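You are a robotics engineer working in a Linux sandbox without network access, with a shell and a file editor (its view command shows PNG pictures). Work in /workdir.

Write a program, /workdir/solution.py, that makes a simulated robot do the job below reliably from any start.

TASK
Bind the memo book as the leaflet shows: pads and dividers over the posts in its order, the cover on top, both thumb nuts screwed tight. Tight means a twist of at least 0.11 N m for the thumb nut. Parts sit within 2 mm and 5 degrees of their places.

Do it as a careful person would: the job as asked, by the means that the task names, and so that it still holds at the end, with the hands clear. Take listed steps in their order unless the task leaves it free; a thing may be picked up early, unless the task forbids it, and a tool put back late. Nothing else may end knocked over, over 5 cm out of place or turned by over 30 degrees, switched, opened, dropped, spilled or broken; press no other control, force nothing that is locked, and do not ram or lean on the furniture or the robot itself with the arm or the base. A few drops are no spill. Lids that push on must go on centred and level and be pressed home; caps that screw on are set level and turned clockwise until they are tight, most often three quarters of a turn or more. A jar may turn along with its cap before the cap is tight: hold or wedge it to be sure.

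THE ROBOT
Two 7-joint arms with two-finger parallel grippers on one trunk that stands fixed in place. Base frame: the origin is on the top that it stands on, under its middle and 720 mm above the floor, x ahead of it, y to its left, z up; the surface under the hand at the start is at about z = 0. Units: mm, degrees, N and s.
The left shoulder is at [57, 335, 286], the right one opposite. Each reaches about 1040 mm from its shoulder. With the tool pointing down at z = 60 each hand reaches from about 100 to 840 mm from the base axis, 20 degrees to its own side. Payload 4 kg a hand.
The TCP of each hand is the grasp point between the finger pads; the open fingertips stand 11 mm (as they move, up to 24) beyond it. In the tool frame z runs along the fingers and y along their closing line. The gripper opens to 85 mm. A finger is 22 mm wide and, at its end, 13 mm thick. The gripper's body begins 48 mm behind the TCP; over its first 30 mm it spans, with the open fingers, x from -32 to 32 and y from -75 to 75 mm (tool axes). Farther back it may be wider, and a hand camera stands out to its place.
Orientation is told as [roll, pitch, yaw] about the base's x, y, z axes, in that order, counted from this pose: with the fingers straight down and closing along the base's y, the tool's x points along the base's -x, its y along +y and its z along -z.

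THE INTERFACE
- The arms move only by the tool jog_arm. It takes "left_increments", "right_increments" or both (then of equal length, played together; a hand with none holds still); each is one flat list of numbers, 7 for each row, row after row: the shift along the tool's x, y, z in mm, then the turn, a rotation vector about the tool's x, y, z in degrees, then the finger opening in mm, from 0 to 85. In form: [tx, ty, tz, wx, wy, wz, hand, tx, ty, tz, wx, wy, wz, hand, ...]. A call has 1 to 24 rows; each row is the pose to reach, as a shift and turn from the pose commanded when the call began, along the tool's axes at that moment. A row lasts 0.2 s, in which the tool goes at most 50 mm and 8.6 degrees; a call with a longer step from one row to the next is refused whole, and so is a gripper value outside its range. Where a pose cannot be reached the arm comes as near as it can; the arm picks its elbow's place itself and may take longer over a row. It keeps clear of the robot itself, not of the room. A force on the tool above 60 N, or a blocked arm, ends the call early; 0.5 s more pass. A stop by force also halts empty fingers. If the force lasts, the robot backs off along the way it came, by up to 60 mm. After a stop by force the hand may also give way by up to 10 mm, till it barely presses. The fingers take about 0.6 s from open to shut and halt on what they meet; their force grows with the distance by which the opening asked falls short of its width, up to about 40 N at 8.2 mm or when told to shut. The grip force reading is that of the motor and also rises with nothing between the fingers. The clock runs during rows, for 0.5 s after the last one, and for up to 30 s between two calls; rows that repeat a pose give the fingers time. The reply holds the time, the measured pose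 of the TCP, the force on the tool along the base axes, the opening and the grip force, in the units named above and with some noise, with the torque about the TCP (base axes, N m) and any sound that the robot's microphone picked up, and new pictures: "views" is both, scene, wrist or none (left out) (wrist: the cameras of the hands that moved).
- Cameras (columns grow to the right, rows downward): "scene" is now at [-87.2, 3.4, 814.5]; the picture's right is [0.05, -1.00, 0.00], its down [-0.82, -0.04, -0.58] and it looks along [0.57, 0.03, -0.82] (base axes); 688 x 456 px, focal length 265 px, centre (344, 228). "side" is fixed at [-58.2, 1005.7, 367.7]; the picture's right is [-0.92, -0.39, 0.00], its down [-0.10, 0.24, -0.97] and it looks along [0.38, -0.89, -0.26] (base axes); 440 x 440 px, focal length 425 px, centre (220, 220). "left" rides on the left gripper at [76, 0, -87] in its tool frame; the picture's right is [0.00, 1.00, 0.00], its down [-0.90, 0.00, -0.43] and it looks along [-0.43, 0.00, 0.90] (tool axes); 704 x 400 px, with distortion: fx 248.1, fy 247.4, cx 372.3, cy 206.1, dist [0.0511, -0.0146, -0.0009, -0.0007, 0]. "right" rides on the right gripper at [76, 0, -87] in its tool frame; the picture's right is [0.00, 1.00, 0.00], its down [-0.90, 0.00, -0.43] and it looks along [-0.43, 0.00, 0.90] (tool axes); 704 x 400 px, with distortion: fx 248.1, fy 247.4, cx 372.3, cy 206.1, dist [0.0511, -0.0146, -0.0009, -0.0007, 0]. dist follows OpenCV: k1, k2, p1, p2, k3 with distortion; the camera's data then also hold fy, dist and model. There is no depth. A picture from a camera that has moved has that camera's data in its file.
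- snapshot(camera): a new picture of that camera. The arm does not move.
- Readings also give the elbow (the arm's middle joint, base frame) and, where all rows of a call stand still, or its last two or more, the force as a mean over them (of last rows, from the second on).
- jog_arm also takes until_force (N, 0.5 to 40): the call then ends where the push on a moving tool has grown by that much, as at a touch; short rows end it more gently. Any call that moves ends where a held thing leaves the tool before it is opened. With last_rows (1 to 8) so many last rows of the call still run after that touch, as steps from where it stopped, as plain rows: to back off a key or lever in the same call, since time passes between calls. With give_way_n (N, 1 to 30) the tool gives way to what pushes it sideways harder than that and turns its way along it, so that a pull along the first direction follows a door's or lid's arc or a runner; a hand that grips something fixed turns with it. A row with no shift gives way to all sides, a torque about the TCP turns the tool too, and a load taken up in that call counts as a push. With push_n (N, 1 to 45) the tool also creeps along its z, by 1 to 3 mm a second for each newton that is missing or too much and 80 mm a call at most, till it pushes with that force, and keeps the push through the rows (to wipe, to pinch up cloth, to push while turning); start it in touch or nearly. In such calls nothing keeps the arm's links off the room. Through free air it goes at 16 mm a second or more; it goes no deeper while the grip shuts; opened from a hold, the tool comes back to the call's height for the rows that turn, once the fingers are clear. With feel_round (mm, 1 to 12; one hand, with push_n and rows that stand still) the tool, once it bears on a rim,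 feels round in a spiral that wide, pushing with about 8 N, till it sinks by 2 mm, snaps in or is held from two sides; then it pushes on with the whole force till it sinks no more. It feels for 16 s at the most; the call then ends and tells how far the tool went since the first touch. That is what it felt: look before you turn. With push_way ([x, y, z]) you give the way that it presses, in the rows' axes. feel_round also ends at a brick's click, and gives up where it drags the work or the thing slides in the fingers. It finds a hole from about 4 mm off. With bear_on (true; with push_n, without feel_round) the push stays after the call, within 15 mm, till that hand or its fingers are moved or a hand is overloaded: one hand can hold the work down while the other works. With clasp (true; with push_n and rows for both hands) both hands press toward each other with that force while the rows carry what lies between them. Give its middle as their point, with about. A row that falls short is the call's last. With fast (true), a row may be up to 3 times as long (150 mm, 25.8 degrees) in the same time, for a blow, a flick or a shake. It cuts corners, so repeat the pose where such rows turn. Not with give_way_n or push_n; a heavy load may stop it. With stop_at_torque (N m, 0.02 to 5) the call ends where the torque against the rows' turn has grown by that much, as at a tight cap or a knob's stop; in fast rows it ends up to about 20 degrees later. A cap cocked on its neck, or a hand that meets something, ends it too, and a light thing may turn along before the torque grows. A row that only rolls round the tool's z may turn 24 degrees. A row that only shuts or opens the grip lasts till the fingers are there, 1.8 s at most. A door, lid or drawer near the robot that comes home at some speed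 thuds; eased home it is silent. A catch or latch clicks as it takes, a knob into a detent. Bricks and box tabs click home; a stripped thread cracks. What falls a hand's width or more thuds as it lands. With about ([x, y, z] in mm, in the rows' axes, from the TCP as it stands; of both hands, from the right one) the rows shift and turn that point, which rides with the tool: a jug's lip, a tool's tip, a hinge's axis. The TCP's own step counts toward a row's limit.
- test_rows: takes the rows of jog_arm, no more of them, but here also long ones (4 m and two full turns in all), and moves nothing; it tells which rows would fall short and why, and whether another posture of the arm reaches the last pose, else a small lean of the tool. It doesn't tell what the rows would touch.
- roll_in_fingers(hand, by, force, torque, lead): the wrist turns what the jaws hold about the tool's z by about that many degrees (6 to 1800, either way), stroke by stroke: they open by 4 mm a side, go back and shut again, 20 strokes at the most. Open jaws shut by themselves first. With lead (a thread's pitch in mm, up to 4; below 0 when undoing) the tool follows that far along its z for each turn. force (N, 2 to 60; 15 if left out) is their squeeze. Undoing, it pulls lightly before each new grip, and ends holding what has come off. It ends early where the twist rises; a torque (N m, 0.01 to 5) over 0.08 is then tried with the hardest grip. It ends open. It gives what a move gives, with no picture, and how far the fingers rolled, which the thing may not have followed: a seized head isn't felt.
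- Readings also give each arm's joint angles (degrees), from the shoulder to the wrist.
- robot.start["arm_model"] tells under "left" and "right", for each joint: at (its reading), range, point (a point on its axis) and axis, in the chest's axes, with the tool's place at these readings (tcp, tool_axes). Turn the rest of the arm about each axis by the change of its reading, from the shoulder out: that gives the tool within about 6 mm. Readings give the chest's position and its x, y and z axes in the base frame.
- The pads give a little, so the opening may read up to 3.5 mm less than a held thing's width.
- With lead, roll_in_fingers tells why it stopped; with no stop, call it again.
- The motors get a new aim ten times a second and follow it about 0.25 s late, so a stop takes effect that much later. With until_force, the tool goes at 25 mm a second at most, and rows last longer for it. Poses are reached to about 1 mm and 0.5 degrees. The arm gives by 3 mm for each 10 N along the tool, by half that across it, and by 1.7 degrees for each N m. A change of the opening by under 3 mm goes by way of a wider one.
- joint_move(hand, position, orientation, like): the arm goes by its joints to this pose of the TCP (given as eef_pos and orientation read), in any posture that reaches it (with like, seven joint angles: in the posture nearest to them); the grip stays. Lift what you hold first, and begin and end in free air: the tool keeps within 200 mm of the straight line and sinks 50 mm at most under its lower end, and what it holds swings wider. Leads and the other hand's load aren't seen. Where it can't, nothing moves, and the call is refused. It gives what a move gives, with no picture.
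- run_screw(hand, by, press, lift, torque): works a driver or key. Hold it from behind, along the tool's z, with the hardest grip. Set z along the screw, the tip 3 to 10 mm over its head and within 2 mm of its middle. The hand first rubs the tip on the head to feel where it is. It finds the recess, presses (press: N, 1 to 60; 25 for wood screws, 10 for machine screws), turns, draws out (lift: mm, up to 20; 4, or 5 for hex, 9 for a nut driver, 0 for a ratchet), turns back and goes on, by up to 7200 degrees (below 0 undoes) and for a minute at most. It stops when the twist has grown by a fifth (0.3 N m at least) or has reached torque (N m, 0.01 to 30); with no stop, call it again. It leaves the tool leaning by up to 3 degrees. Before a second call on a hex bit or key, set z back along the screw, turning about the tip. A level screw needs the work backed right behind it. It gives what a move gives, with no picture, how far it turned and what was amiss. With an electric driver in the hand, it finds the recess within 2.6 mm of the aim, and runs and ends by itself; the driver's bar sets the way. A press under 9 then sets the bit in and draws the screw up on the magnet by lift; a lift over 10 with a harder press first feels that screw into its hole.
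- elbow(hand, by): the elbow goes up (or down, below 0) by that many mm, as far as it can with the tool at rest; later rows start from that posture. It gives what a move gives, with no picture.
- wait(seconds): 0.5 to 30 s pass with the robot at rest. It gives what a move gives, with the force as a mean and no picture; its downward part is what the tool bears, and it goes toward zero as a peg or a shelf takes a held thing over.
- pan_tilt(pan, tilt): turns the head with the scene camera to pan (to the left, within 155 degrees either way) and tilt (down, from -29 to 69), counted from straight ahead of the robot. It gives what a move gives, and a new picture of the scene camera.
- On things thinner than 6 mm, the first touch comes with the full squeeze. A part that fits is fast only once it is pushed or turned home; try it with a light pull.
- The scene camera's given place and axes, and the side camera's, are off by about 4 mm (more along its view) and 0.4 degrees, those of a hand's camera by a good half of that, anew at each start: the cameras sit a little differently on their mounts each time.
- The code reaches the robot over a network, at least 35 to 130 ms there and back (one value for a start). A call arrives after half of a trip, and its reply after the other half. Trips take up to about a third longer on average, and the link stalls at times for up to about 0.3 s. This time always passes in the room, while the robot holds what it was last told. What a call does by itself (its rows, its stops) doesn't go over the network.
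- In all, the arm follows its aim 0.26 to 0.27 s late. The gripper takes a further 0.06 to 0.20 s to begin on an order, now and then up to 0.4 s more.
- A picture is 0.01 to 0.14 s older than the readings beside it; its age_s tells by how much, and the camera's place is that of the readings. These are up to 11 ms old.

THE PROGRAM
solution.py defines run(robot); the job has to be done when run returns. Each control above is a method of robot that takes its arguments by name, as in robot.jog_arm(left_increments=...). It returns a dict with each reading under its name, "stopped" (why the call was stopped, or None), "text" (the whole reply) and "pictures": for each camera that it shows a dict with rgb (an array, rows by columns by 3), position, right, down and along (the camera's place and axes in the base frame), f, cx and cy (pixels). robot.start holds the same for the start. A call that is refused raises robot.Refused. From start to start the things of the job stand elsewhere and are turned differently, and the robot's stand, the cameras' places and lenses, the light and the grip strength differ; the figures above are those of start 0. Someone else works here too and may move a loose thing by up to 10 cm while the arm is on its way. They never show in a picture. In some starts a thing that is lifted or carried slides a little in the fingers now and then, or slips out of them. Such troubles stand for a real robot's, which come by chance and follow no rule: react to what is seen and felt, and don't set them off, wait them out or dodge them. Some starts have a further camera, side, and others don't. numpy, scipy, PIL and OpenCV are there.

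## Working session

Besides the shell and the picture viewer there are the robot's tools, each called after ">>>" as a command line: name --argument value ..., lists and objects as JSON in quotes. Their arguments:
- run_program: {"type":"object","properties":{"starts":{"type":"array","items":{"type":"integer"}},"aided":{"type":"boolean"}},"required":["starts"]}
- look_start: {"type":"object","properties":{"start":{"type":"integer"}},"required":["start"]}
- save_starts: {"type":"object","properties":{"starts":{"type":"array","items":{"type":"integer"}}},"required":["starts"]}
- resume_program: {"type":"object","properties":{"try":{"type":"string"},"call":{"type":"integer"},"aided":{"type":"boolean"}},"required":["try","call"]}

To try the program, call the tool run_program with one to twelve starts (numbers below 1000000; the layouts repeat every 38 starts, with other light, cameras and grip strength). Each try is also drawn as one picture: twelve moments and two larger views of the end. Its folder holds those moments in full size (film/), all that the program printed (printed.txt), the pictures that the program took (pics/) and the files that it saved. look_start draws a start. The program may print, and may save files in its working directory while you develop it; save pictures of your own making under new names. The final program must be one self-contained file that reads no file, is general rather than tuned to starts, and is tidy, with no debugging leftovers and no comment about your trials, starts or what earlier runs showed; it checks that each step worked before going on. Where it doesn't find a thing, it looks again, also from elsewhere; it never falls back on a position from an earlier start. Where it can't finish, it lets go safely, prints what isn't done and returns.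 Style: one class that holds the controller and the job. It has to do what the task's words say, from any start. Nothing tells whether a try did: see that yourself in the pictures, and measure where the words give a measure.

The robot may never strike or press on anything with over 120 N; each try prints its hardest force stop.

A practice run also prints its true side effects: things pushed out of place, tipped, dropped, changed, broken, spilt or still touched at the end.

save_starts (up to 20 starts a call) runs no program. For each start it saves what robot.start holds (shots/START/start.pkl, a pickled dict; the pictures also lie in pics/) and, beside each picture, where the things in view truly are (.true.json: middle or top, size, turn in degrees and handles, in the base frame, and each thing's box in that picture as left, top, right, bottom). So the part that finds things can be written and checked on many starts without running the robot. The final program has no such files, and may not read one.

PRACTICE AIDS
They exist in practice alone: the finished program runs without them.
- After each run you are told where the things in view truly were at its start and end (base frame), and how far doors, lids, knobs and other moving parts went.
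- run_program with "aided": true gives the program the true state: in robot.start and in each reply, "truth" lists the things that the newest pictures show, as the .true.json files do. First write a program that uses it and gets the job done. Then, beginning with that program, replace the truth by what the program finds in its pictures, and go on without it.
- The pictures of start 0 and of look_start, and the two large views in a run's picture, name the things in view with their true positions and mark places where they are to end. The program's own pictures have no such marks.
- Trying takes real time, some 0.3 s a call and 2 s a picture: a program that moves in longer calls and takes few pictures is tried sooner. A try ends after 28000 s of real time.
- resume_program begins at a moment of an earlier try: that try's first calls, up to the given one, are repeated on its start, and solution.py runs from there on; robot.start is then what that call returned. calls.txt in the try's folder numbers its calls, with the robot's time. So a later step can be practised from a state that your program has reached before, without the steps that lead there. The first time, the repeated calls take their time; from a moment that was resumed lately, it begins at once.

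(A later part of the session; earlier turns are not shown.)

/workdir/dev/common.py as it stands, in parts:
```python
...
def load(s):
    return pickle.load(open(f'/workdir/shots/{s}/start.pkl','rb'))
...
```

>>> run_program --starts '[348,353,358,363,368,373]'

```text
start 348: the program ran to its end; ended at 1278 s after 496 calls; force stops 0; side effects: none; picture: runs/038_start348/film.png
truly, at the start (base frame, mm): punched note pad middle [373.0, 464.0, 23.0], turned -87.0 degrees; tab divider middle [326.0, 496.0, 19.0], turned -91.0 degrees; punched note pad middle [263.0, 45.0, 6.0], turned 29.0 degrees; tab divider middle [357.0, -145.0, 19.0], turned -82.0 degrees; punched note pad middle [169.0, 363.0, 4.0], turned -90.0 degrees; tab divider middle [185.0, -170.0, 19.0], turned -82.0 degrees; punched note pad middle [170.0, -161.0, 24.0], turned 136.0 degrees; front cover middle [508.0, 536.0, 18.0], turned 99.0 degrees; thumb nut middle [318.0, 312.0, 8.0], turned -141.0 degrees; thumb nut middle [163.0, 146.0, 8.0], turned 53.0 degrees; leaflet middle [607.0, 180.0, 118.0], turned -90.0 degrees; nut board middle [400.0, 180.0, 8.0], turned -90.0 degrees; back cover middle [290.0, 180.0, 31.0], turned -90.0 degrees; page rest middle [370.0, 502.0, 9.0], turned -91.0 degrees; bead pattern card middle [583.0, 790.0, 128.0], turned -90.0 degrees; page rest middle [313.0, -145.0, 9.0], turned -82.0 degrees
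truly, at the end (base frame, mm): punched note pad middle [290.0, 180.0, 12.0], turned -90.0 degrees; tab divider middle [290.0, 173.0, 17.0], turned -90.0 degrees; punched note pad middle [290.0, 180.0, 22.0], turned -90.0 degrees; tab divider middle [290.0, 173.0, 27.0], turned -90.0 degrees; punched note pad middle [290.0, 180.0, 32.0], turned -90.0 degrees; tab divider middle [290.0, 173.0, 37.0], turned -90.0 degrees; punched note pad middle [290.0, 180.0, 42.0], turned -90.0 degrees; front cover middle [290.0, 180.0, 47.0], turned -90.0 degrees; thumb nut middle [308.0, 140.0, 56.0], turned -12.0 degrees; thumb nut middle [308.0, 220.0, 56.0], turned 55.0 degrees; page rest middle [370.0, 502.0, 9.0], turned -91.0 degrees; beehive bead middle [250.0, 725.0, 22.0], turned -90.0 degrees; pen end knob middle [300.0, 725.0, 19.0], turned -90.0 degrees; page rest middle [313.0, -145.0, 9.0], turned -82.0 degrees; bead board middle [300.0, 750.0, 10.0], turned -90.0 degrees; round bead middle [250.0, 775.0, 19.0], turned -90.0 degrees
The book is bound in the leaflet's order, and both nuts took 0.16 N m.

start 353: the program ran to its end; ended at 1251 s after 512 calls; force stops 0; side effects: none; picture: runs/038_start353/film.png
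truly, at the start (base frame, mm): punched note pad middle [303.0, 292.0, 14.0], turned 42.0 degrees; tab divider middle [260.0, 396.0, 19.0], turned -94.0 degrees; punched note pad middle [313.0, -44.0, 6.0], turned 165.0 degrees; tab divider middle [334.0, -274.0, 19.0], turned -103.0 degrees; punched note pad middle [161.0, 227.0, 4.0], turned -63.0 degrees; tab divider middle [164.0, -234.0, 19.0], turned -103.0 degrees; punched note pad middle [255.0, -352.0, 14.0], turned -71.0 degrees; front cover middle [244.0, 481.0, 17.0], turned 128.0 degrees; thumb nut middle [457.0, 53.0, 8.0], turned 99.0 degrees; thumb nut middle [217.0, -8.0, 8.0], turned -103.0 degrees; page rest middle [293.0, -257.0, 9.0], turned -103.0 degrees; leaflet middle [607.0, 80.0, 118.0], turned -90.0 degrees; nut board middle [400.0, 80.0, 8.0], turned -90.0 degrees; back cover middle [290.0, 80.0, 31.0], turned -90.0 degrees; page rest middle [303.0, 400.0, 9.0], turned -94.0 degrees; bead pattern card middle [584.0, 690.0, 128.0], turned -90.0 degrees
truly, at the end (base frame, mm): punched note pad middle [290.0, 81.0, 12.0], turned -89.0 degrees; tab divider middle [289.0, 74.0, 17.0], turned -89.0 degrees; punched note pad middle [290.0, 81.0, 22.0], turned -89.0 degrees; tab divider middle [290.0, 74.0, 27.0], turned -89.0 degrees; punched note pad middle [289.0, 81.0, 32.0], turned -89.0 degrees; tab divider middle [290.0, 74.0, 37.0], turned -89.0 degrees; punched note pad middle [290.0, 81.0, 42.0], turned -89.0 degrees; front cover middle [290.0, 81.0, 47.0], turned -89.0 degrees; thumb nut middle [308.0, 41.0, 56.0], turned 80.0 degrees; thumb nut middle [308.0, 121.0, 56.0], turned 116.0 degrees; page rest middle [303.0, 400.0, 9.0], turned -94.0 degrees; page rest middle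 [293.0, -257.0, 9.0], turned -103.0 degrees; pen end knob middle [300.0, 625.0, 19.0], turned -90.0 degrees; bead board middle [300.0, 650.0, 10.0], turned -90.0 degrees; bead pattern card middle [584.0, 690.0, 128.0], turned -90.0 degrees
The book is bound in the leaflet's order, and both nuts took 0.16 N m.

start 358: the program ran to its end; ended at 1055 s after 416 calls; force stops 0; side effects: none; picture: runs/038_start358/film.png
truly, at the start (base frame, mm): punched note pad middle [298.0, 98.0, 4.0], turned -104.0 degrees; tab divider middle [308.0, 221.0, 19.0], turned -88.0 degrees; punched note pad middle [217.0, -346.0, 15.0], turned 0.0 degrees; tab divider middle [467.0, -412.0, 19.0], turned -100.0 degrees; punched note pad middle [195.0, 159.0, 19.0], turned 92.0 degrees; tab divider middle [296.0, -381.0, 19.0], turned -101.0 degrees; punched note pad middle [201.0, -238.0, 4.0], turned 172.0 degrees; front cover middle [397.0, 8.0, 11.0], turned -63.0 degrees; thumb nut middle [417.0, -167.0, 8.0], turned 136.0 degrees; thumb nut middle [349.0, -141.0, 8.0], turned 176.0 degrees; page rest middle [425.0, -398.0, 9.0], turned -100.0 degrees; leaflet middle [607.0, -70.0, 118.0], turned -90.0 degrees; nut board middle [400.0, -70.0, 8.0], turned -90.0 degrees; page rest middle [351.0, 229.0, 9.0], turned -88.0 degrees; back cover middle [290.0, -70.0, 31.0], turned -90.0 degrees
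truly, at the end (base frame, mm): punched note pad middle [290.0, -70.0, 12.0], turned -89.0 degrees; tab divider middle [290.0, -77.0, 17.0], turned -89.0 degrees; punched note pad middle [290.0, -70.0, 22.0], turned -89.0 degrees; tab divider middle [291.0, -76.0, 27.0], turned -89.0 degrees; punched note pad middle [291.0, -70.0, 32.0], turned -89.0 degrees; tab divider middle [291.0, -77.0, 37.0], turned -90.0 degrees; punched note pad middle [290.0, -70.0, 42.0], turned -89.0 degrees; front cover middle [291.0, -70.0, 47.0], turned -89.0 degrees; thumb nut middle [308.0, -30.0, 56.0], turned 153.0 degrees; thumb nut middle [309.0, -110.0, 56.0], turned 12.0 degrees; page rest middle [425.0, -398.0, 9.0], turned -100.0 degrees; page rest middle [351.0, 229.0, 9.0], turned -88.0 degrees; beehive bead middle [250.0, 475.0, 22.0], turned -90.0 degrees; round bead middle [350.0, 525.0, 19.0], turned -90.0 degrees; bead board middle [300.0, 500.0, 10.0], turned -90.0 degrees; bead pattern card middle [583.0, 540.0, 128.0], turned -90.0 degrees
The book is bound in the leaflet's order, and both nuts took 0.16 N m.

start 363: the program ran to its end; ended at 1625 s after 602 calls; force stops 0; side effects: none; picture: runs/038_start363/film.png
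truly, at the start (base frame, mm): punched note pad middle [400.0, -243.0, 15.0], turned 73.0 degrees; tab divider middle [287.0, -15.0, 19.0], turned -93.0 degrees; punched note pad middle [432.0, -636.0, 18.0], turned -92.0 degrees; tab divider middle [303.0, -648.0, 19.0], turned -84.0 degrees; punched note pad middle [232.0, -26.0, 22.0], turned -73.0 degrees; tab divider middle [130.0, -666.0, 19.0], turned -84.0 degrees; punched note pad middle [98.0, -711.0, 20.0], turned -84.0 degrees; front cover middle [494.0, 20.0, 18.0], turned 49.0 degrees; thumb nut middle [191.0, -144.0, 8.0], turned 72.0 degrees; thumb nut middle [367.0, -433.0, 8.0], turned -172.0 degrees; page rest middle [331.0, -10.0, 9.0], turned -93.0 degrees; nut board middle [395.0, -300.0, 8.0], turned -95.0 degrees; leaflet middle [593.0, -327.0, 118.0], turned -88.0 degrees; page rest middle [259.0, -646.0, 9.0], turned -84.0 degrees; back cover middle [290.0, -320.0, 31.0], turned -90.0 degrees; pen end knob middle [300.0, 225.0, 19.0], turned -90.0 degrees
truly, at the end (base frame, mm): punched note pad middle [290.0, -320.0, 12.0], turned -89.0 degrees; tab divider middle [290.0, -327.0, 17.0], turned -89.0 degrees; punched note pad middle [290.0, -320.0, 22.0], turned -89.0 degrees; tab divider middle [290.0, -326.0, 27.0], turned -89.0 degrees; punched note pad middle [290.0, -320.0, 32.0], turned -89.0 degrees; tab divider middle [290.0, -326.0, 37.0], turned -89.0 degrees; punched note pad middle [290.0, -320.0, 42.0], turned -89.0 degrees; front cover middle [290.0, -320.0, 47.0], turned -89.0 degrees; thumb nut middle [308.0, -279.0, 56.0], turned 75.0 degrees; thumb nut middle [308.0, -359.0, 56.0], turned -85.0 degrees; round bead middle [350.0, 275.0, 19.0], turned -90.0 degrees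; spacer bead middle [300.0, 275.0, 16.0], turned -90.0 degrees; pen end knob middle [300.0, 225.0, 19.0], turned -90.0 degrees; page rest middle [259.0, -646.0, 9.0], turned -84.0 degrees; bead pattern card middle [584.0, 290.0, 128.0], turned -90.0 degrees; bead board middle [300.0, 250.0, 10.0], turned -90.0 degrees
The book is bound in the leaflet's order, and both nuts took 0.16 N m.

start 368: the program ran to its end; ended at 1192 s after 458 calls; force stops 0; side effects: none; picture: runs/038_start368/film.png
truly, at the start (base frame, mm): punched note pad middle [290.0, 85.0, 16.0], turned 143.0 degrees; tab divider middle [216.0, -20.0, 19.0], turned -82.0 degrees; punched note pad middle [387.0, -627.0, 21.0], turned 26.0 degrees; tab divider middle [413.0, -554.0, 19.0], turned -76.0 degrees; punched note pad middle [70.0, -128.0, 4.0], turned -21.0 degrees; tab divider middle [244.0, -595.0, 19.0], turned -76.0 degrees; punched note pad middle [377.0, -475.0, 19.0], turned -136.0 degrees; front cover middle [388.0, 63.0, 20.0], turned -70.0 degrees; thumb nut middle [200.0, -366.0, 8.0], turned -6.0 degrees; thumb nut middle [303.0, -336.0, 8.0], turned -172.0 degrees; page rest middle [369.0, -558.0, 9.0], turned -76.0 degrees; leaflet middle [597.0, -209.0, 118.0], turned -92.0 degrees; nut board middle [400.0, -220.0, 8.0], turned -90.0 degrees; page rest middle [258.0, -7.0, 9.0], turned -82.0 degrees; back cover middle [290.0, -220.0, 31.0], turned -90.0 degrees
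truly, at the end (base frame, mm): punched note pad middle [289.0, -220.0, 12.0], turned -89.0 degrees; tab divider middle [290.0, -226.0, 17.0], turned -89.0 degrees; punched note pad middle [290.0, -219.0, 22.0], turned -90.0 degrees; tab divider middle [290.0, -226.0, 27.0], turned -90.0 degrees; punched note pad middle [291.0, -220.0, 32.0], turned -89.0 degrees; tab divider middle [290.0, -226.0, 37.0], turned -89.0 degrees; punched note pad middle [290.0, -220.0, 42.0], turned -89.0 degrees; front cover middle [290.0, -219.0, 47.0], turned -89.0 degrees; thumb nut middle [309.0, -260.0, 56.0], turned -36.0 degrees; thumb nut middle [308.0, -180.0, 56.0], turned 44.0 degrees; round bead middle [350.0, 375.0, 19.0], turned -90.0 degrees; pen end knob middle [300.0, 325.0, 19.0], turned -90.0 degrees; bead board middle [300.0, 350.0, 10.0], turned -90.0 degrees; beehive bead middle [250.0, 325.0, 22.0], turned -90.0 degrees; round bead middle [250.0, 375.0, 19.0], turned -90.0 degrees; bead pattern card middle [584.0, 390.0, 128.0], turned -90.0 degrees
The book is bound in the leaflet's order, and both nuts took 0.16 N m.

start 373: the program ran to its end; ended at 1361 s after 558 calls; force stops 0; side effects: none; picture: runs/038_start373/film.png
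truly, at the start (base frame, mm): punched note pad middle [530.0, 220.0, 21.0], turned -175.0 degrees; tab divider middle [351.0, 176.0, 19.0], turned -92.0 degrees; punched note pad middle [313.0, -483.0, 23.0], turned 8.0 degrees; tab divider middle [366.0, -452.0, 19.0], turned -88.0 degrees; punched note pad middle [175.0, 173.0, 7.0], turned 135.0 degrees; tab divider middle [192.0, -460.0, 19.0], turned -88.0 degrees; punched note pad middle [512.0, -483.0, 17.0], turned 38.0 degrees; front cover middle [307.0, 71.0, 11.0], turned 125.0 degrees; thumb nut middle [298.0, -226.0, 10.0], turned 180.0 degrees; thumb nut middle [201.0, -194.0, 8.0], turned 120.0 degrees; leaflet middle [590.0, -119.0, 118.0], turned -89.0 degrees; nut board middle [400.0, -120.0, 8.0], turned -90.0 degrees; page rest middle [322.0, -448.0, 9.0], turned -88.0 degrees; back cover middle [290.0, -120.0, 31.0], turned -90.0 degrees; page rest middle [395.0, 181.0, 9.0], turned -92.0 degrees
truly, at the end (base frame, mm): punched note pad middle [289.0, -120.0, 12.0], turned -90.0 degrees; tab divider middle [290.0, -126.0, 17.0], turned -90.0 degrees; punched note pad middle [289.0, -120.0, 22.0], turned -90.0 degrees; tab divider middle [290.0, -127.0, 27.0], turned -90.0 degrees; punched note pad middle [289.0, -120.0, 32.0], turned -90.0 degrees; tab divider middle [290.0, -126.0, 37.0], turned -90.0 degrees; punched note pad middle [290.0, -120.0, 42.0], turned -90.0 degrees; front cover middle [290.0, -120.0, 47.0], turned -90.0 degrees; thumb nut middle [308.0, -160.0, 56.0], turned 171.0 degrees; thumb nut middle [307.0, -80.0, 56.0], turned -122.0 degrees; page rest middle [322.0, -448.0, 9.0], turned -88.0 degrees; pen end knob middle [300.0, 425.0, 19.0], turned -90.0 degrees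; page rest middle [395.0, 181.0, 9.0], turned -92.0 degrees; beehive bead middle [250.0, 425.0, 22.0], turned -90.0 degrees; round bead middle [350.0, 475.0, 19.0], turned -90.0 degrees; bead board middle [300.0, 450.0, 10.0], turned -90.0 degrees
The book is bound in the leaflet's order, and both nuts took 0.16 N m.
```

```bash
cd /workdir; cat > dev/t65.py <<'E'
import cv2,glob,json,numpy as np,sys,os
runs=sorted(glob.glob('/workdir/runs/03[78]_*'))
rows=[]
for r in runs:
    T={int(l.split()[0]):float(l.split()[1]) for l in open(r+'/calls.txt')}
    fs=sorted((f for f in glob.glob(r+'/pics/*.png') if f.endswith(('left.png','right.png'))),key=lambda f:int(os.path.basename(f).split('_')[0]))
    ims=np.array([cv2.imread(f,0) for f in fs]).astype(np.float32)
    med=np.median(ims,0); dark=(med<0.55*np.median(med[:200]))
    dark[:230]=False
    dark=cv2.erode(dark.astype(np.uint8),np.ones((5,5)))>0
    ys,xs=np.nonzero(dark); tips=dark.copy(); tips[ys.min()+45:]=False
    share=np.array([(im[tips]<0.6*np.median(im[:200])).mean() for im in ims])
    pick=[f for f,s in zip(fs,share) if s<0.72]
    print(os.path.basename(r),len(fs),len(pick),np.sort(share)[:45:3].round(2))
    tiles=[]
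    for f in pick:
        im=cv2.resize(cv2.imread(f)[150:400,212:532],(128,100),interpolation=cv2.INTER_AREA); n=int(os.path.basename(f).split('_')[0])
        cv2.putText(im,f"{T.get(n,0):.0f}",(2,11),0,.4,(0,255,255),1); tiles.append(im)
    head=np.zeros((100,128,3),np.uint8); cv2.putText(head,r[-3:],(20,60),0,1.2,(255,255,255),2); tiles=[head]+tiles
    while len(tiles)%12: tiles.append(head*0)
    rows.append(np.vstack([np.hstack(tiles[i:i+12]) for i in range(0,len(tiles),12)]))
for k in range(4): cv2.imwrite(f'/workdir/v/held{k}.png',np.vstack(rows[3*k:3*k+3]))
E
python dev/t65.py
```

```text
037_start318 122 45 [0.   0.   0.01 0.32 0.39 0.43 0.47 0.48 0.49 0.52 0.62 0.63 0.68 0.69
 0.7 ]
037_start323 89 23 [0.   0.08 0.47 0.48 0.51 0.6  0.62 0.66 1.   1.   1.   1.   1.   1.
 1.  ]
037_start328 86 25 [0.   0.17 0.46 0.47 0.51 0.57 0.64 0.66 0.71 0.97 0.98 0.98 0.98 0.98
 0.98]
037_start333 108 29 [0.   0.09 0.43 0.45 0.46 0.47 0.48 0.49 0.55 0.71 0.92 0.92 0.93 0.93
 0.93]
037_start338 94 32 [0.   0.2  0.36 0.37 0.45 0.54 0.56 0.58 0.59 0.6  0.63 0.77 0.91 0.91
 0.91]
037_start343 90 20 [0.   0.37 0.45 0.5  0.51 0.51 0.57 0.94 0.96 0.96 0.96 0.96 0.97 0.97
 0.98]
038_start348 100 22 [0.   0.   0.5  0.53 0.57 0.59 0.63 0.67 0.95 0.95 0.95 0.96 0.96 0.96
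 0.96]
038_start353 101 20 [0.   0.27 0.47 0.54 0.58 0.61 0.7  0.73 0.77 0.78 0.9  0.97 0.97 0.98
 0.98]
038_start358 79 12 [0.03 0.08 0.63 0.68 0.73 0.74 0.78 0.85 0.86 0.86 0.86 0.87 0.87 0.87
 0.87]
038_start363 111 31 [0.   0.09 0.47 0.52 0.6  0.61 0.63 0.63 0.68 0.68 0.71 0.78 0.85 0.87
 0.88]
038_start368 87 22 [0.   0.06 0.12 0.28 0.53 0.56 0.62 0.69 0.77 0.79 0.79 0.79 0.81 0.96
 0.97]
038_start373 114 37 [0.   0.   0.23 0.35 0.44 0.47 0.49 0.55 0.59 0.62 0.64 0.65 0.72 0.84
 0.88]
```

```bash
cd /workdir; sed -i 's/if s<0.72\]/if s<0.95*np.percentile(share,55)]/' dev/t65.py; python dev/t65.py | grep start | cut -c1-24
```

```text
037_start318 122 56 [0. 
037_start323 89 24 [0.  
037_start328 86 26 [0.  
037_start333 108 51 [0. 
037_start338 94 36 [0.  
037_start343 90 24 [0.  
038_start348 100 23 [0. 
038_start353 101 31 [0. 
038_start358 79 20 [0.03
038_start363 111 57 [0. 
038_start368 87 38 [0.  
038_start373 114 44 [0. 
```

View /workdir/v/held0.png

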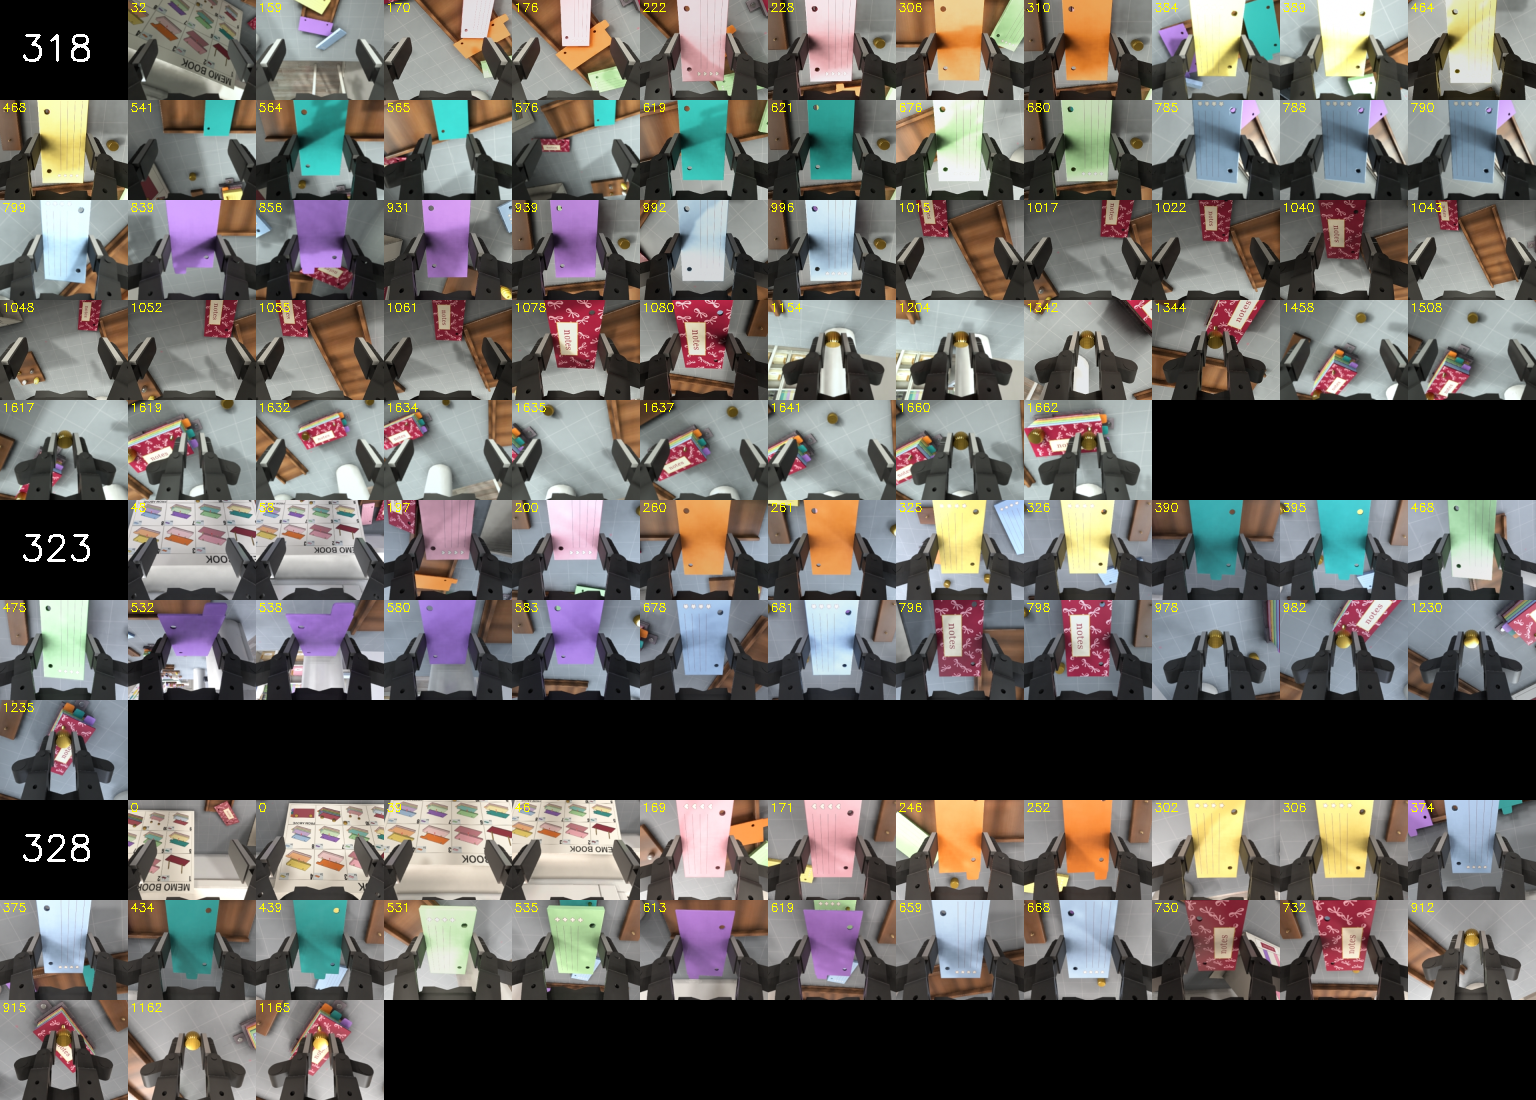

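View /workdir/v/held1.png

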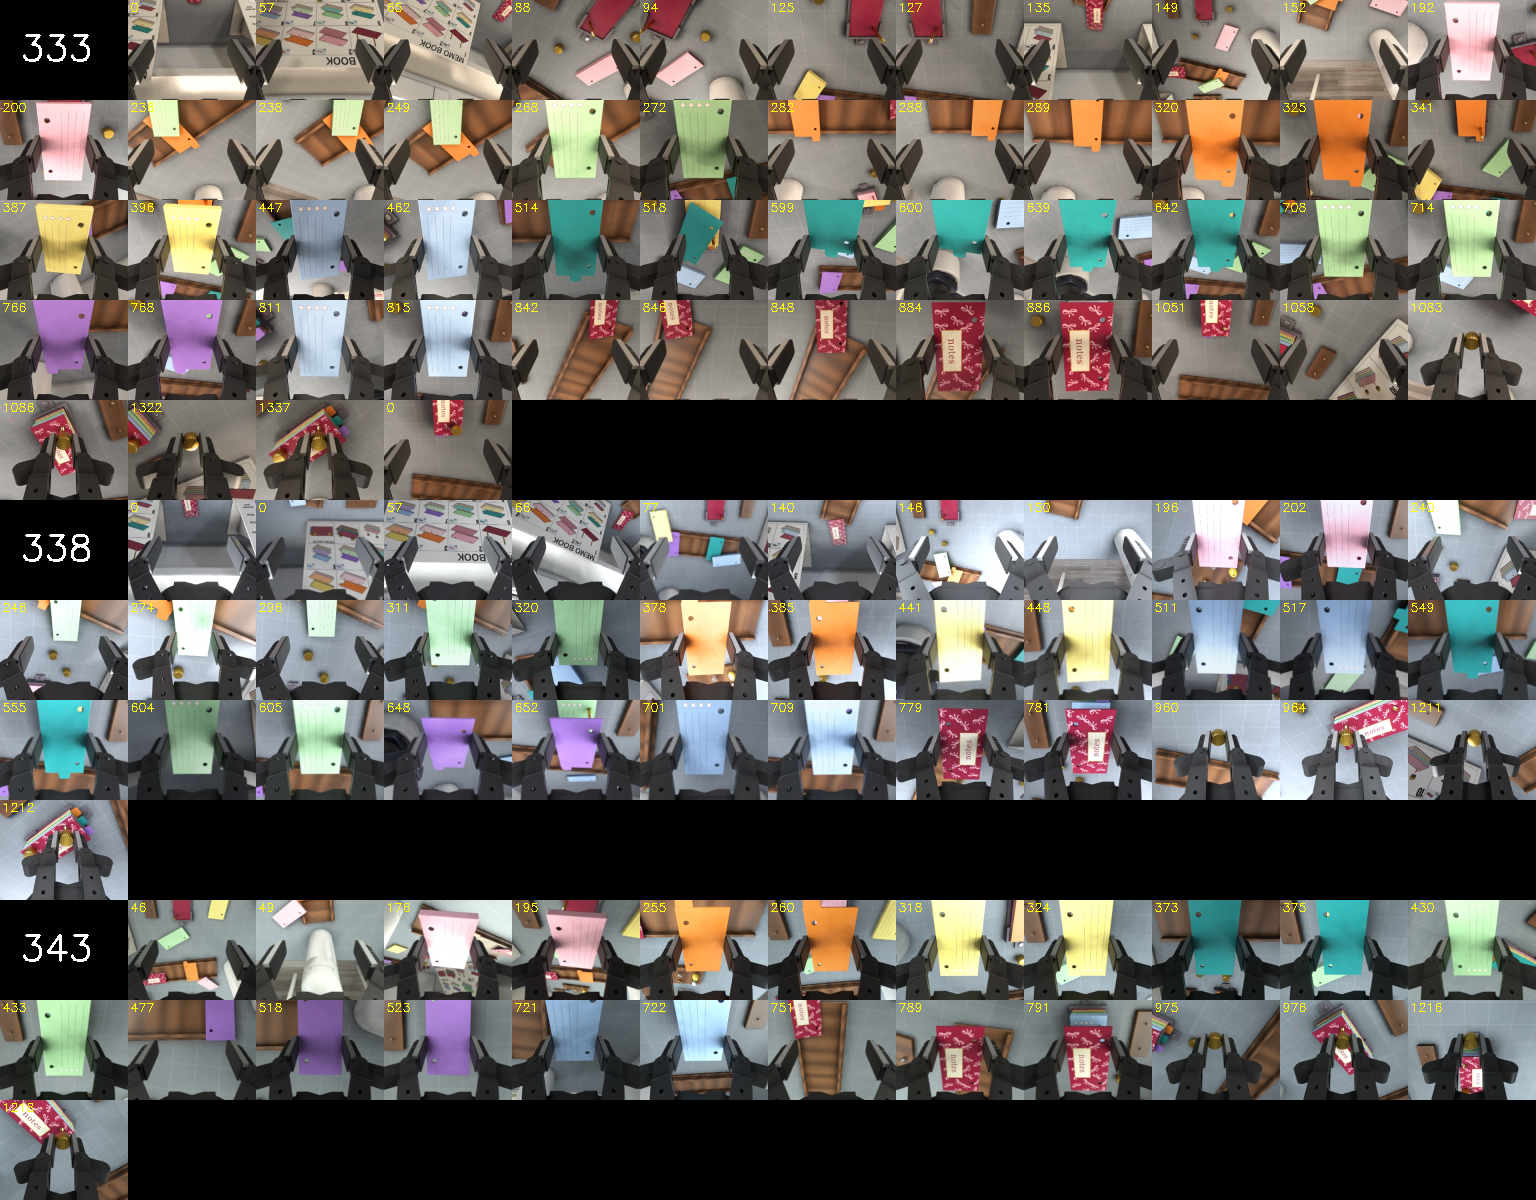

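View /workdir/v/held2.png

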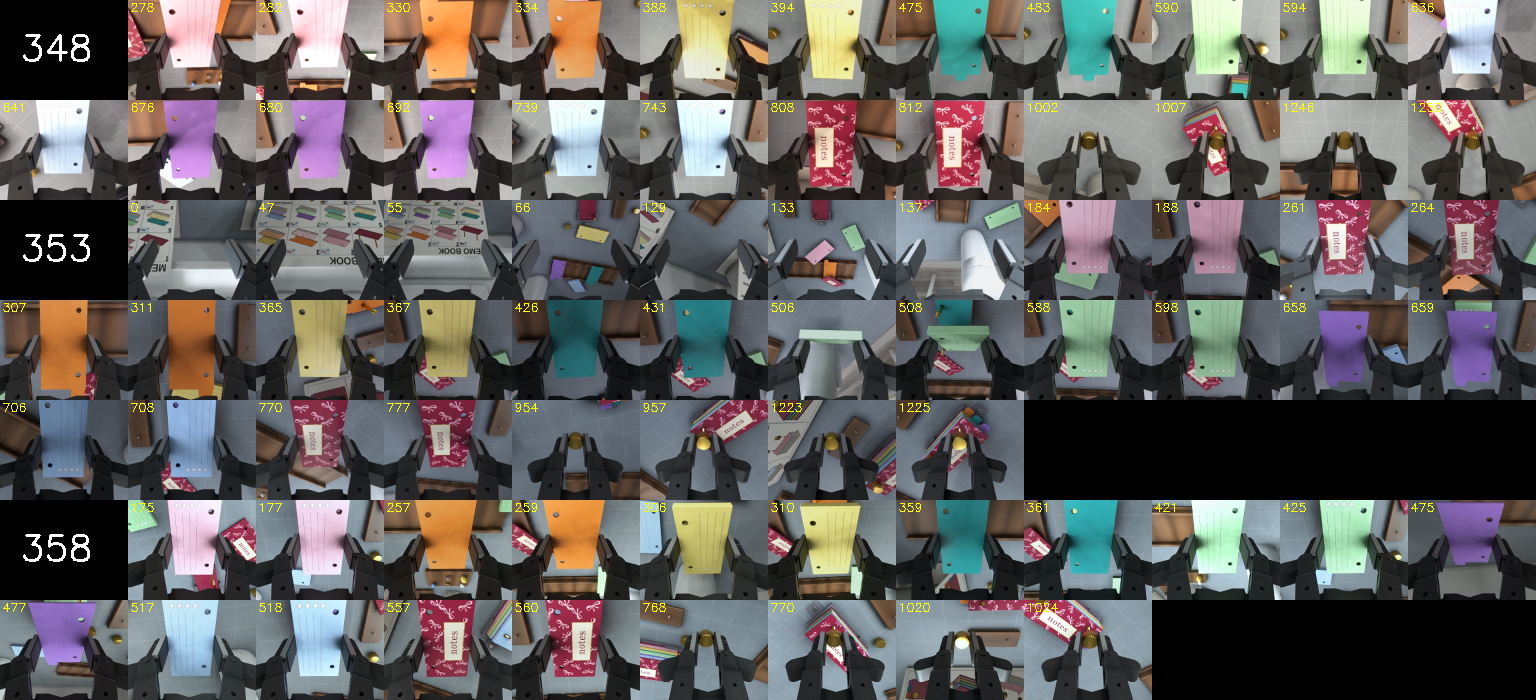

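View /workdir/v/held3.png

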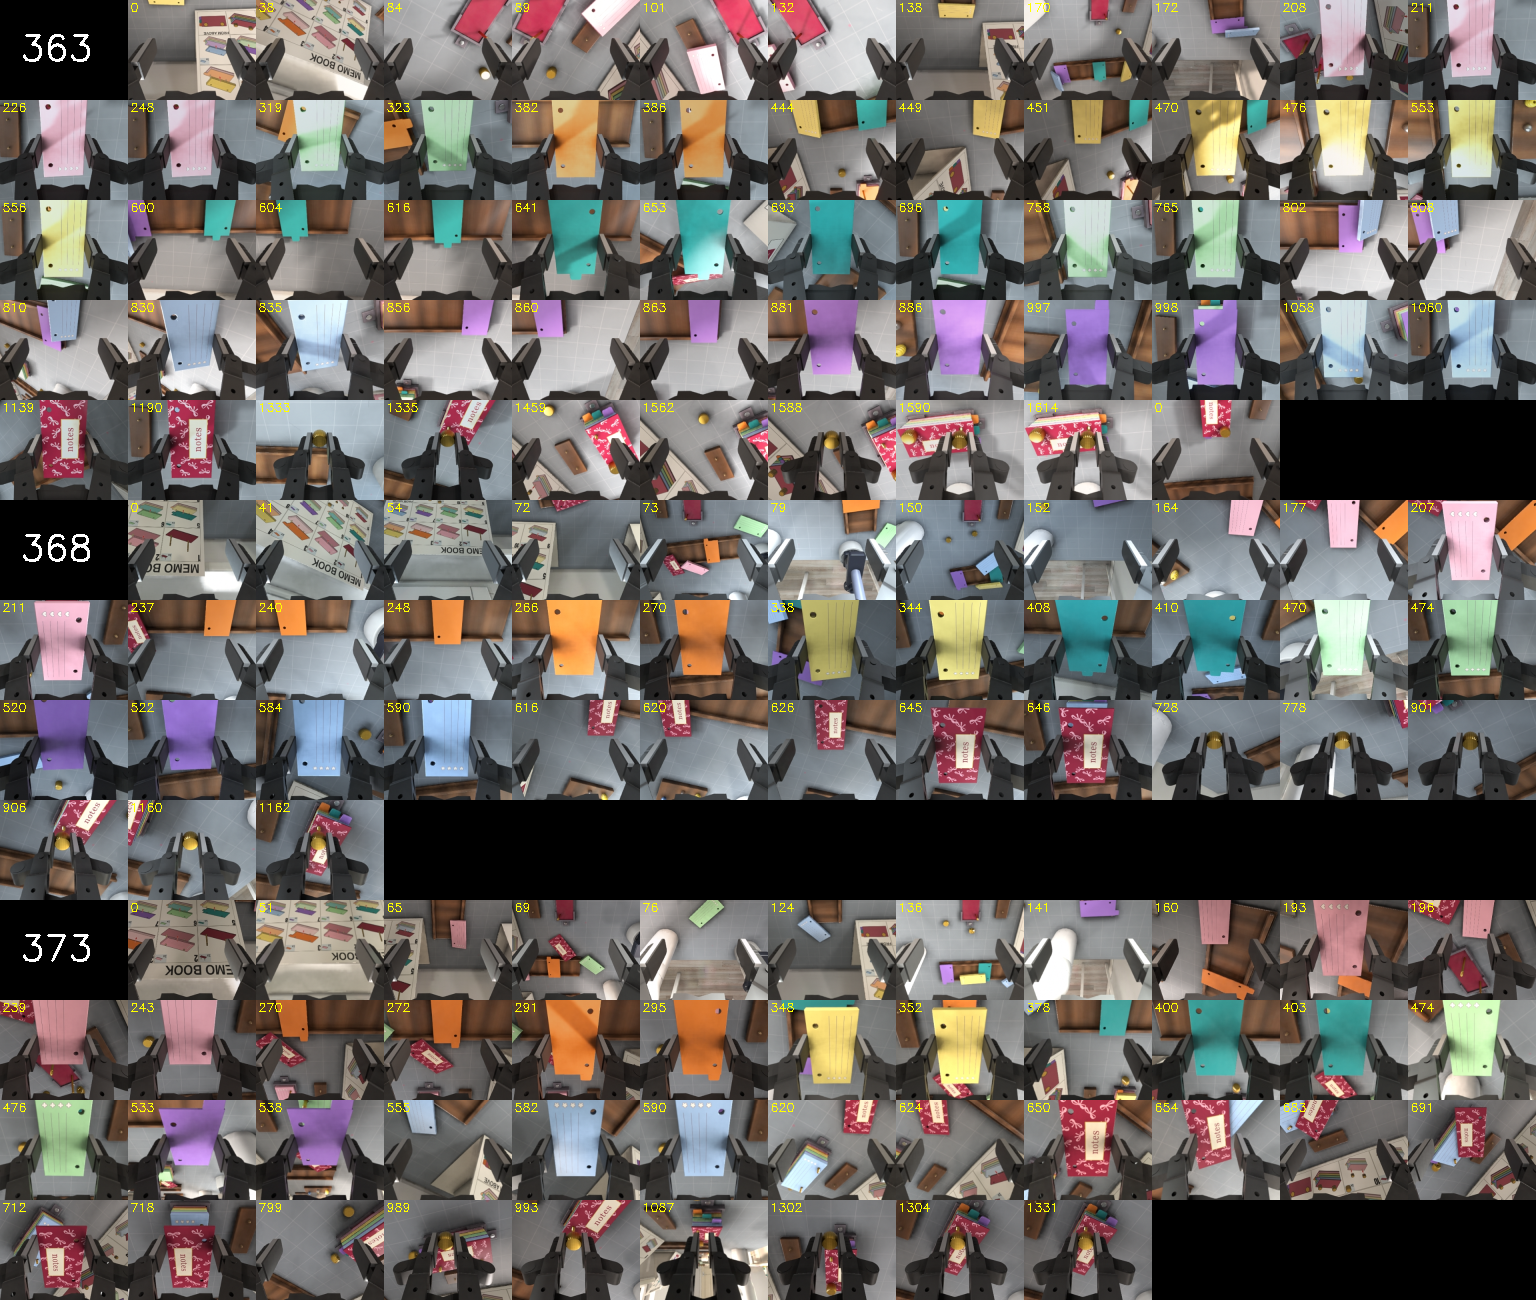

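```bash
cd /workdir; cat > dev/t66.py <<'E'
import cv2,glob,json,numpy as np,os
want=[('037_start318',565),('037_start318',1040),('037_start318',1619),('037_start333',518),('037_start338',274),('038_start353',508),('038_start373',196),('038_start373',654),('038_start373',1087),('037_start323',538),('038_start368',778),('037_start318',1204)]
tiles=[]
for r,t in want:
    r='/workdir/runs/'+r
    T={int(l.split()[0]):float(l.split()[1]) for l in open(r+'/calls.txt')}
    fs=[f for f in glob.glob(r+'/pics/*.png') if f.endswith(('left.png','right.png'))]
    f=min(fs,key=lambda f:abs(T.get(int(os.path.basename(f).split('_')[0]),0)-t))
    j=json.load(open(f[:-3]+'json')); print(r[-3:],os.path.basename(f),j['position'],j['along'])
    im=cv2.resize(cv2.imread(f),(528,300),interpolation=cv2.INTER_AREA); cv2.putText(im,f"{r[-3:]} {os.path.basename(f)}",(4,18),0,.6,(0,255,255),2); tiles.append(im)
cv2.imwrite('/workdir/v/pic.png',np.vstack([np.hstack(tiles[i:i+3]) for i in range(0,12,3)]))
E
python dev/t66.py
```

```text
318 214_right.png [276.5, -166.1, 178.3] [0.0983, 0.4134, -0.9051]
318 418_left.png [573.0, -33.8, 120.2] [-0.5703, 0.091, -0.8164]
318 569_right.png [378.4, -426.8, 188.6] [-0.3932, 0.1645, -0.9046]
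333 239_right.png [291.6, 240.9, 180.1] [-0.0058, -0.4256, -0.9049]
338 124_left.png [309.1, 530.5, 152.1] [0.1157, -0.3878, -0.9144]
353 265_right.png [287.0, -32.6, 172.2] [-0.0079, 0.5851, -0.811]
373 088_left.png [402.3, 47.0, 197.1] [-0.2049, -0.2793, -0.9381]
373 335_right.png [332.7, -157.2, 180.4] [-0.2388, 0.3818, -0.8929]
373 498_right.png [299.4, -354.3, 119.4] [-0.0115, 0.907, -0.4211]
323 247_right.png [312.3, -315.2, 119.1] [-0.8309, -0.0291, -0.5557]
368 367_left.png [239.0, -152.8, 150.5] [-0.3263, -0.5596, -0.7619]
318 474_right.png [304.0, -229.7, 127.6] [-0.7768, -0.2088, -0.5941]
```

View /workdir/v/pic.png

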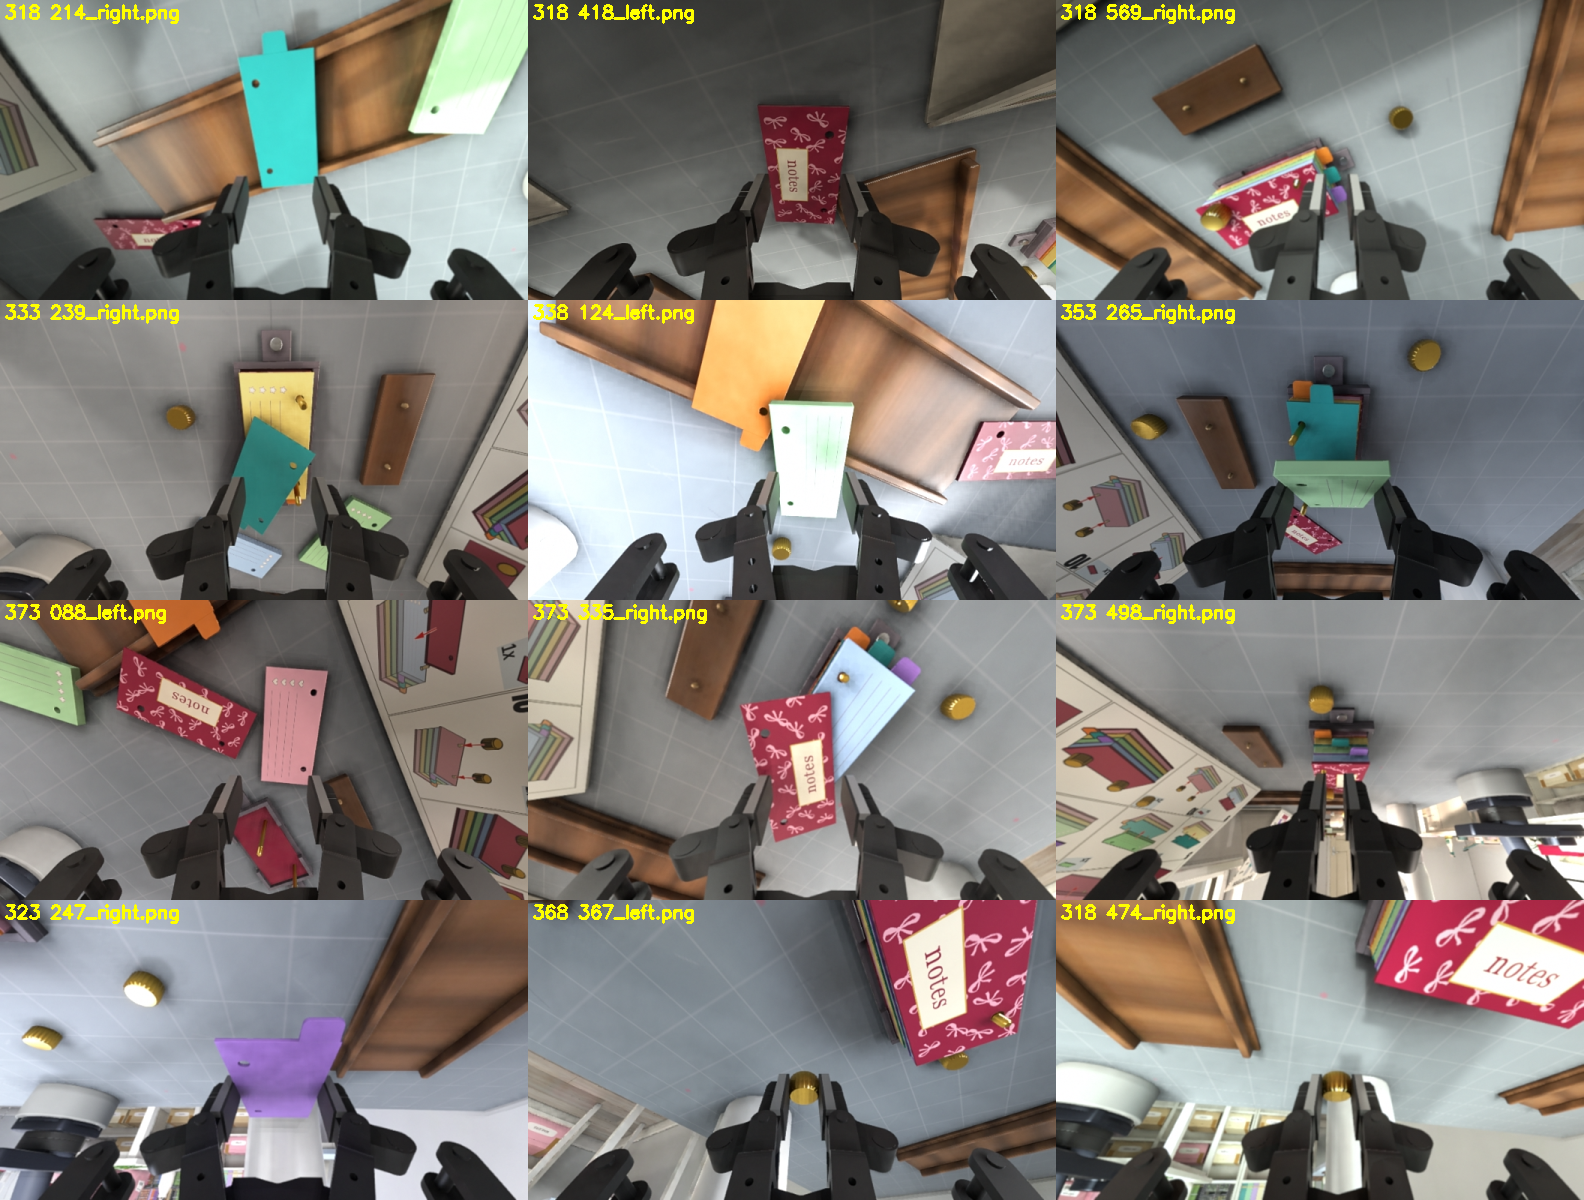

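```bash
cd /workdir; md5sum solution.py runs/03[78]_*/solution.py | awk '{print $1}' | uniq -c; grep -cE "open\(|pickle|truth|import os" solution.py; tail -n 22 solution.py
```

```text
     13 a38cc81e0d9849a83ed8652b72c7ff32
0
            self.bring("nut", self.start_nut)
            self.tighten(self.started[-1])
        self.tight = [post for post in self.started if self.holds_tight(post)]

    def run(self):
        trouble = "a nut did not come tight"
        try:
            self.bind_book()
        except RuntimeError as error:
            trouble = str(error)
        if self.held is not None:
            self.set_down()
        for hand in HANDS:
            self.park(hand)
        left = [title(name) for name in SHEET_SIZE if name not in self.bound]
        left += [title("nut")] * (len(HOLES) - len(self.tight))
        print(f"Not done: {trouble}. Still to be bound or tightened: {', '.join(left)}." if left
              else f"The book is bound in the leaflet's order, and both nuts took {TIGHTEN_TO} N m.")


def run(robot):
    MemoBinder(robot).run()
```

```bash
cd /workdir && md5sum solution.py && wc -l solution.py && python3 -c "import ast;ast.parse(open('solution.py').read());print('parses')" && grep -nE "open\(|truth|imwrite|imread|pickle|np\.load|np\.save" solution.py; ls -t | head -20
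```

```text
a38cc81e0d9849a83ed8652b72c7ff32  solution.py
2332 solution.py
parses
dev
v
runs
__pycache__
solution.py
shots
pics
start0
```

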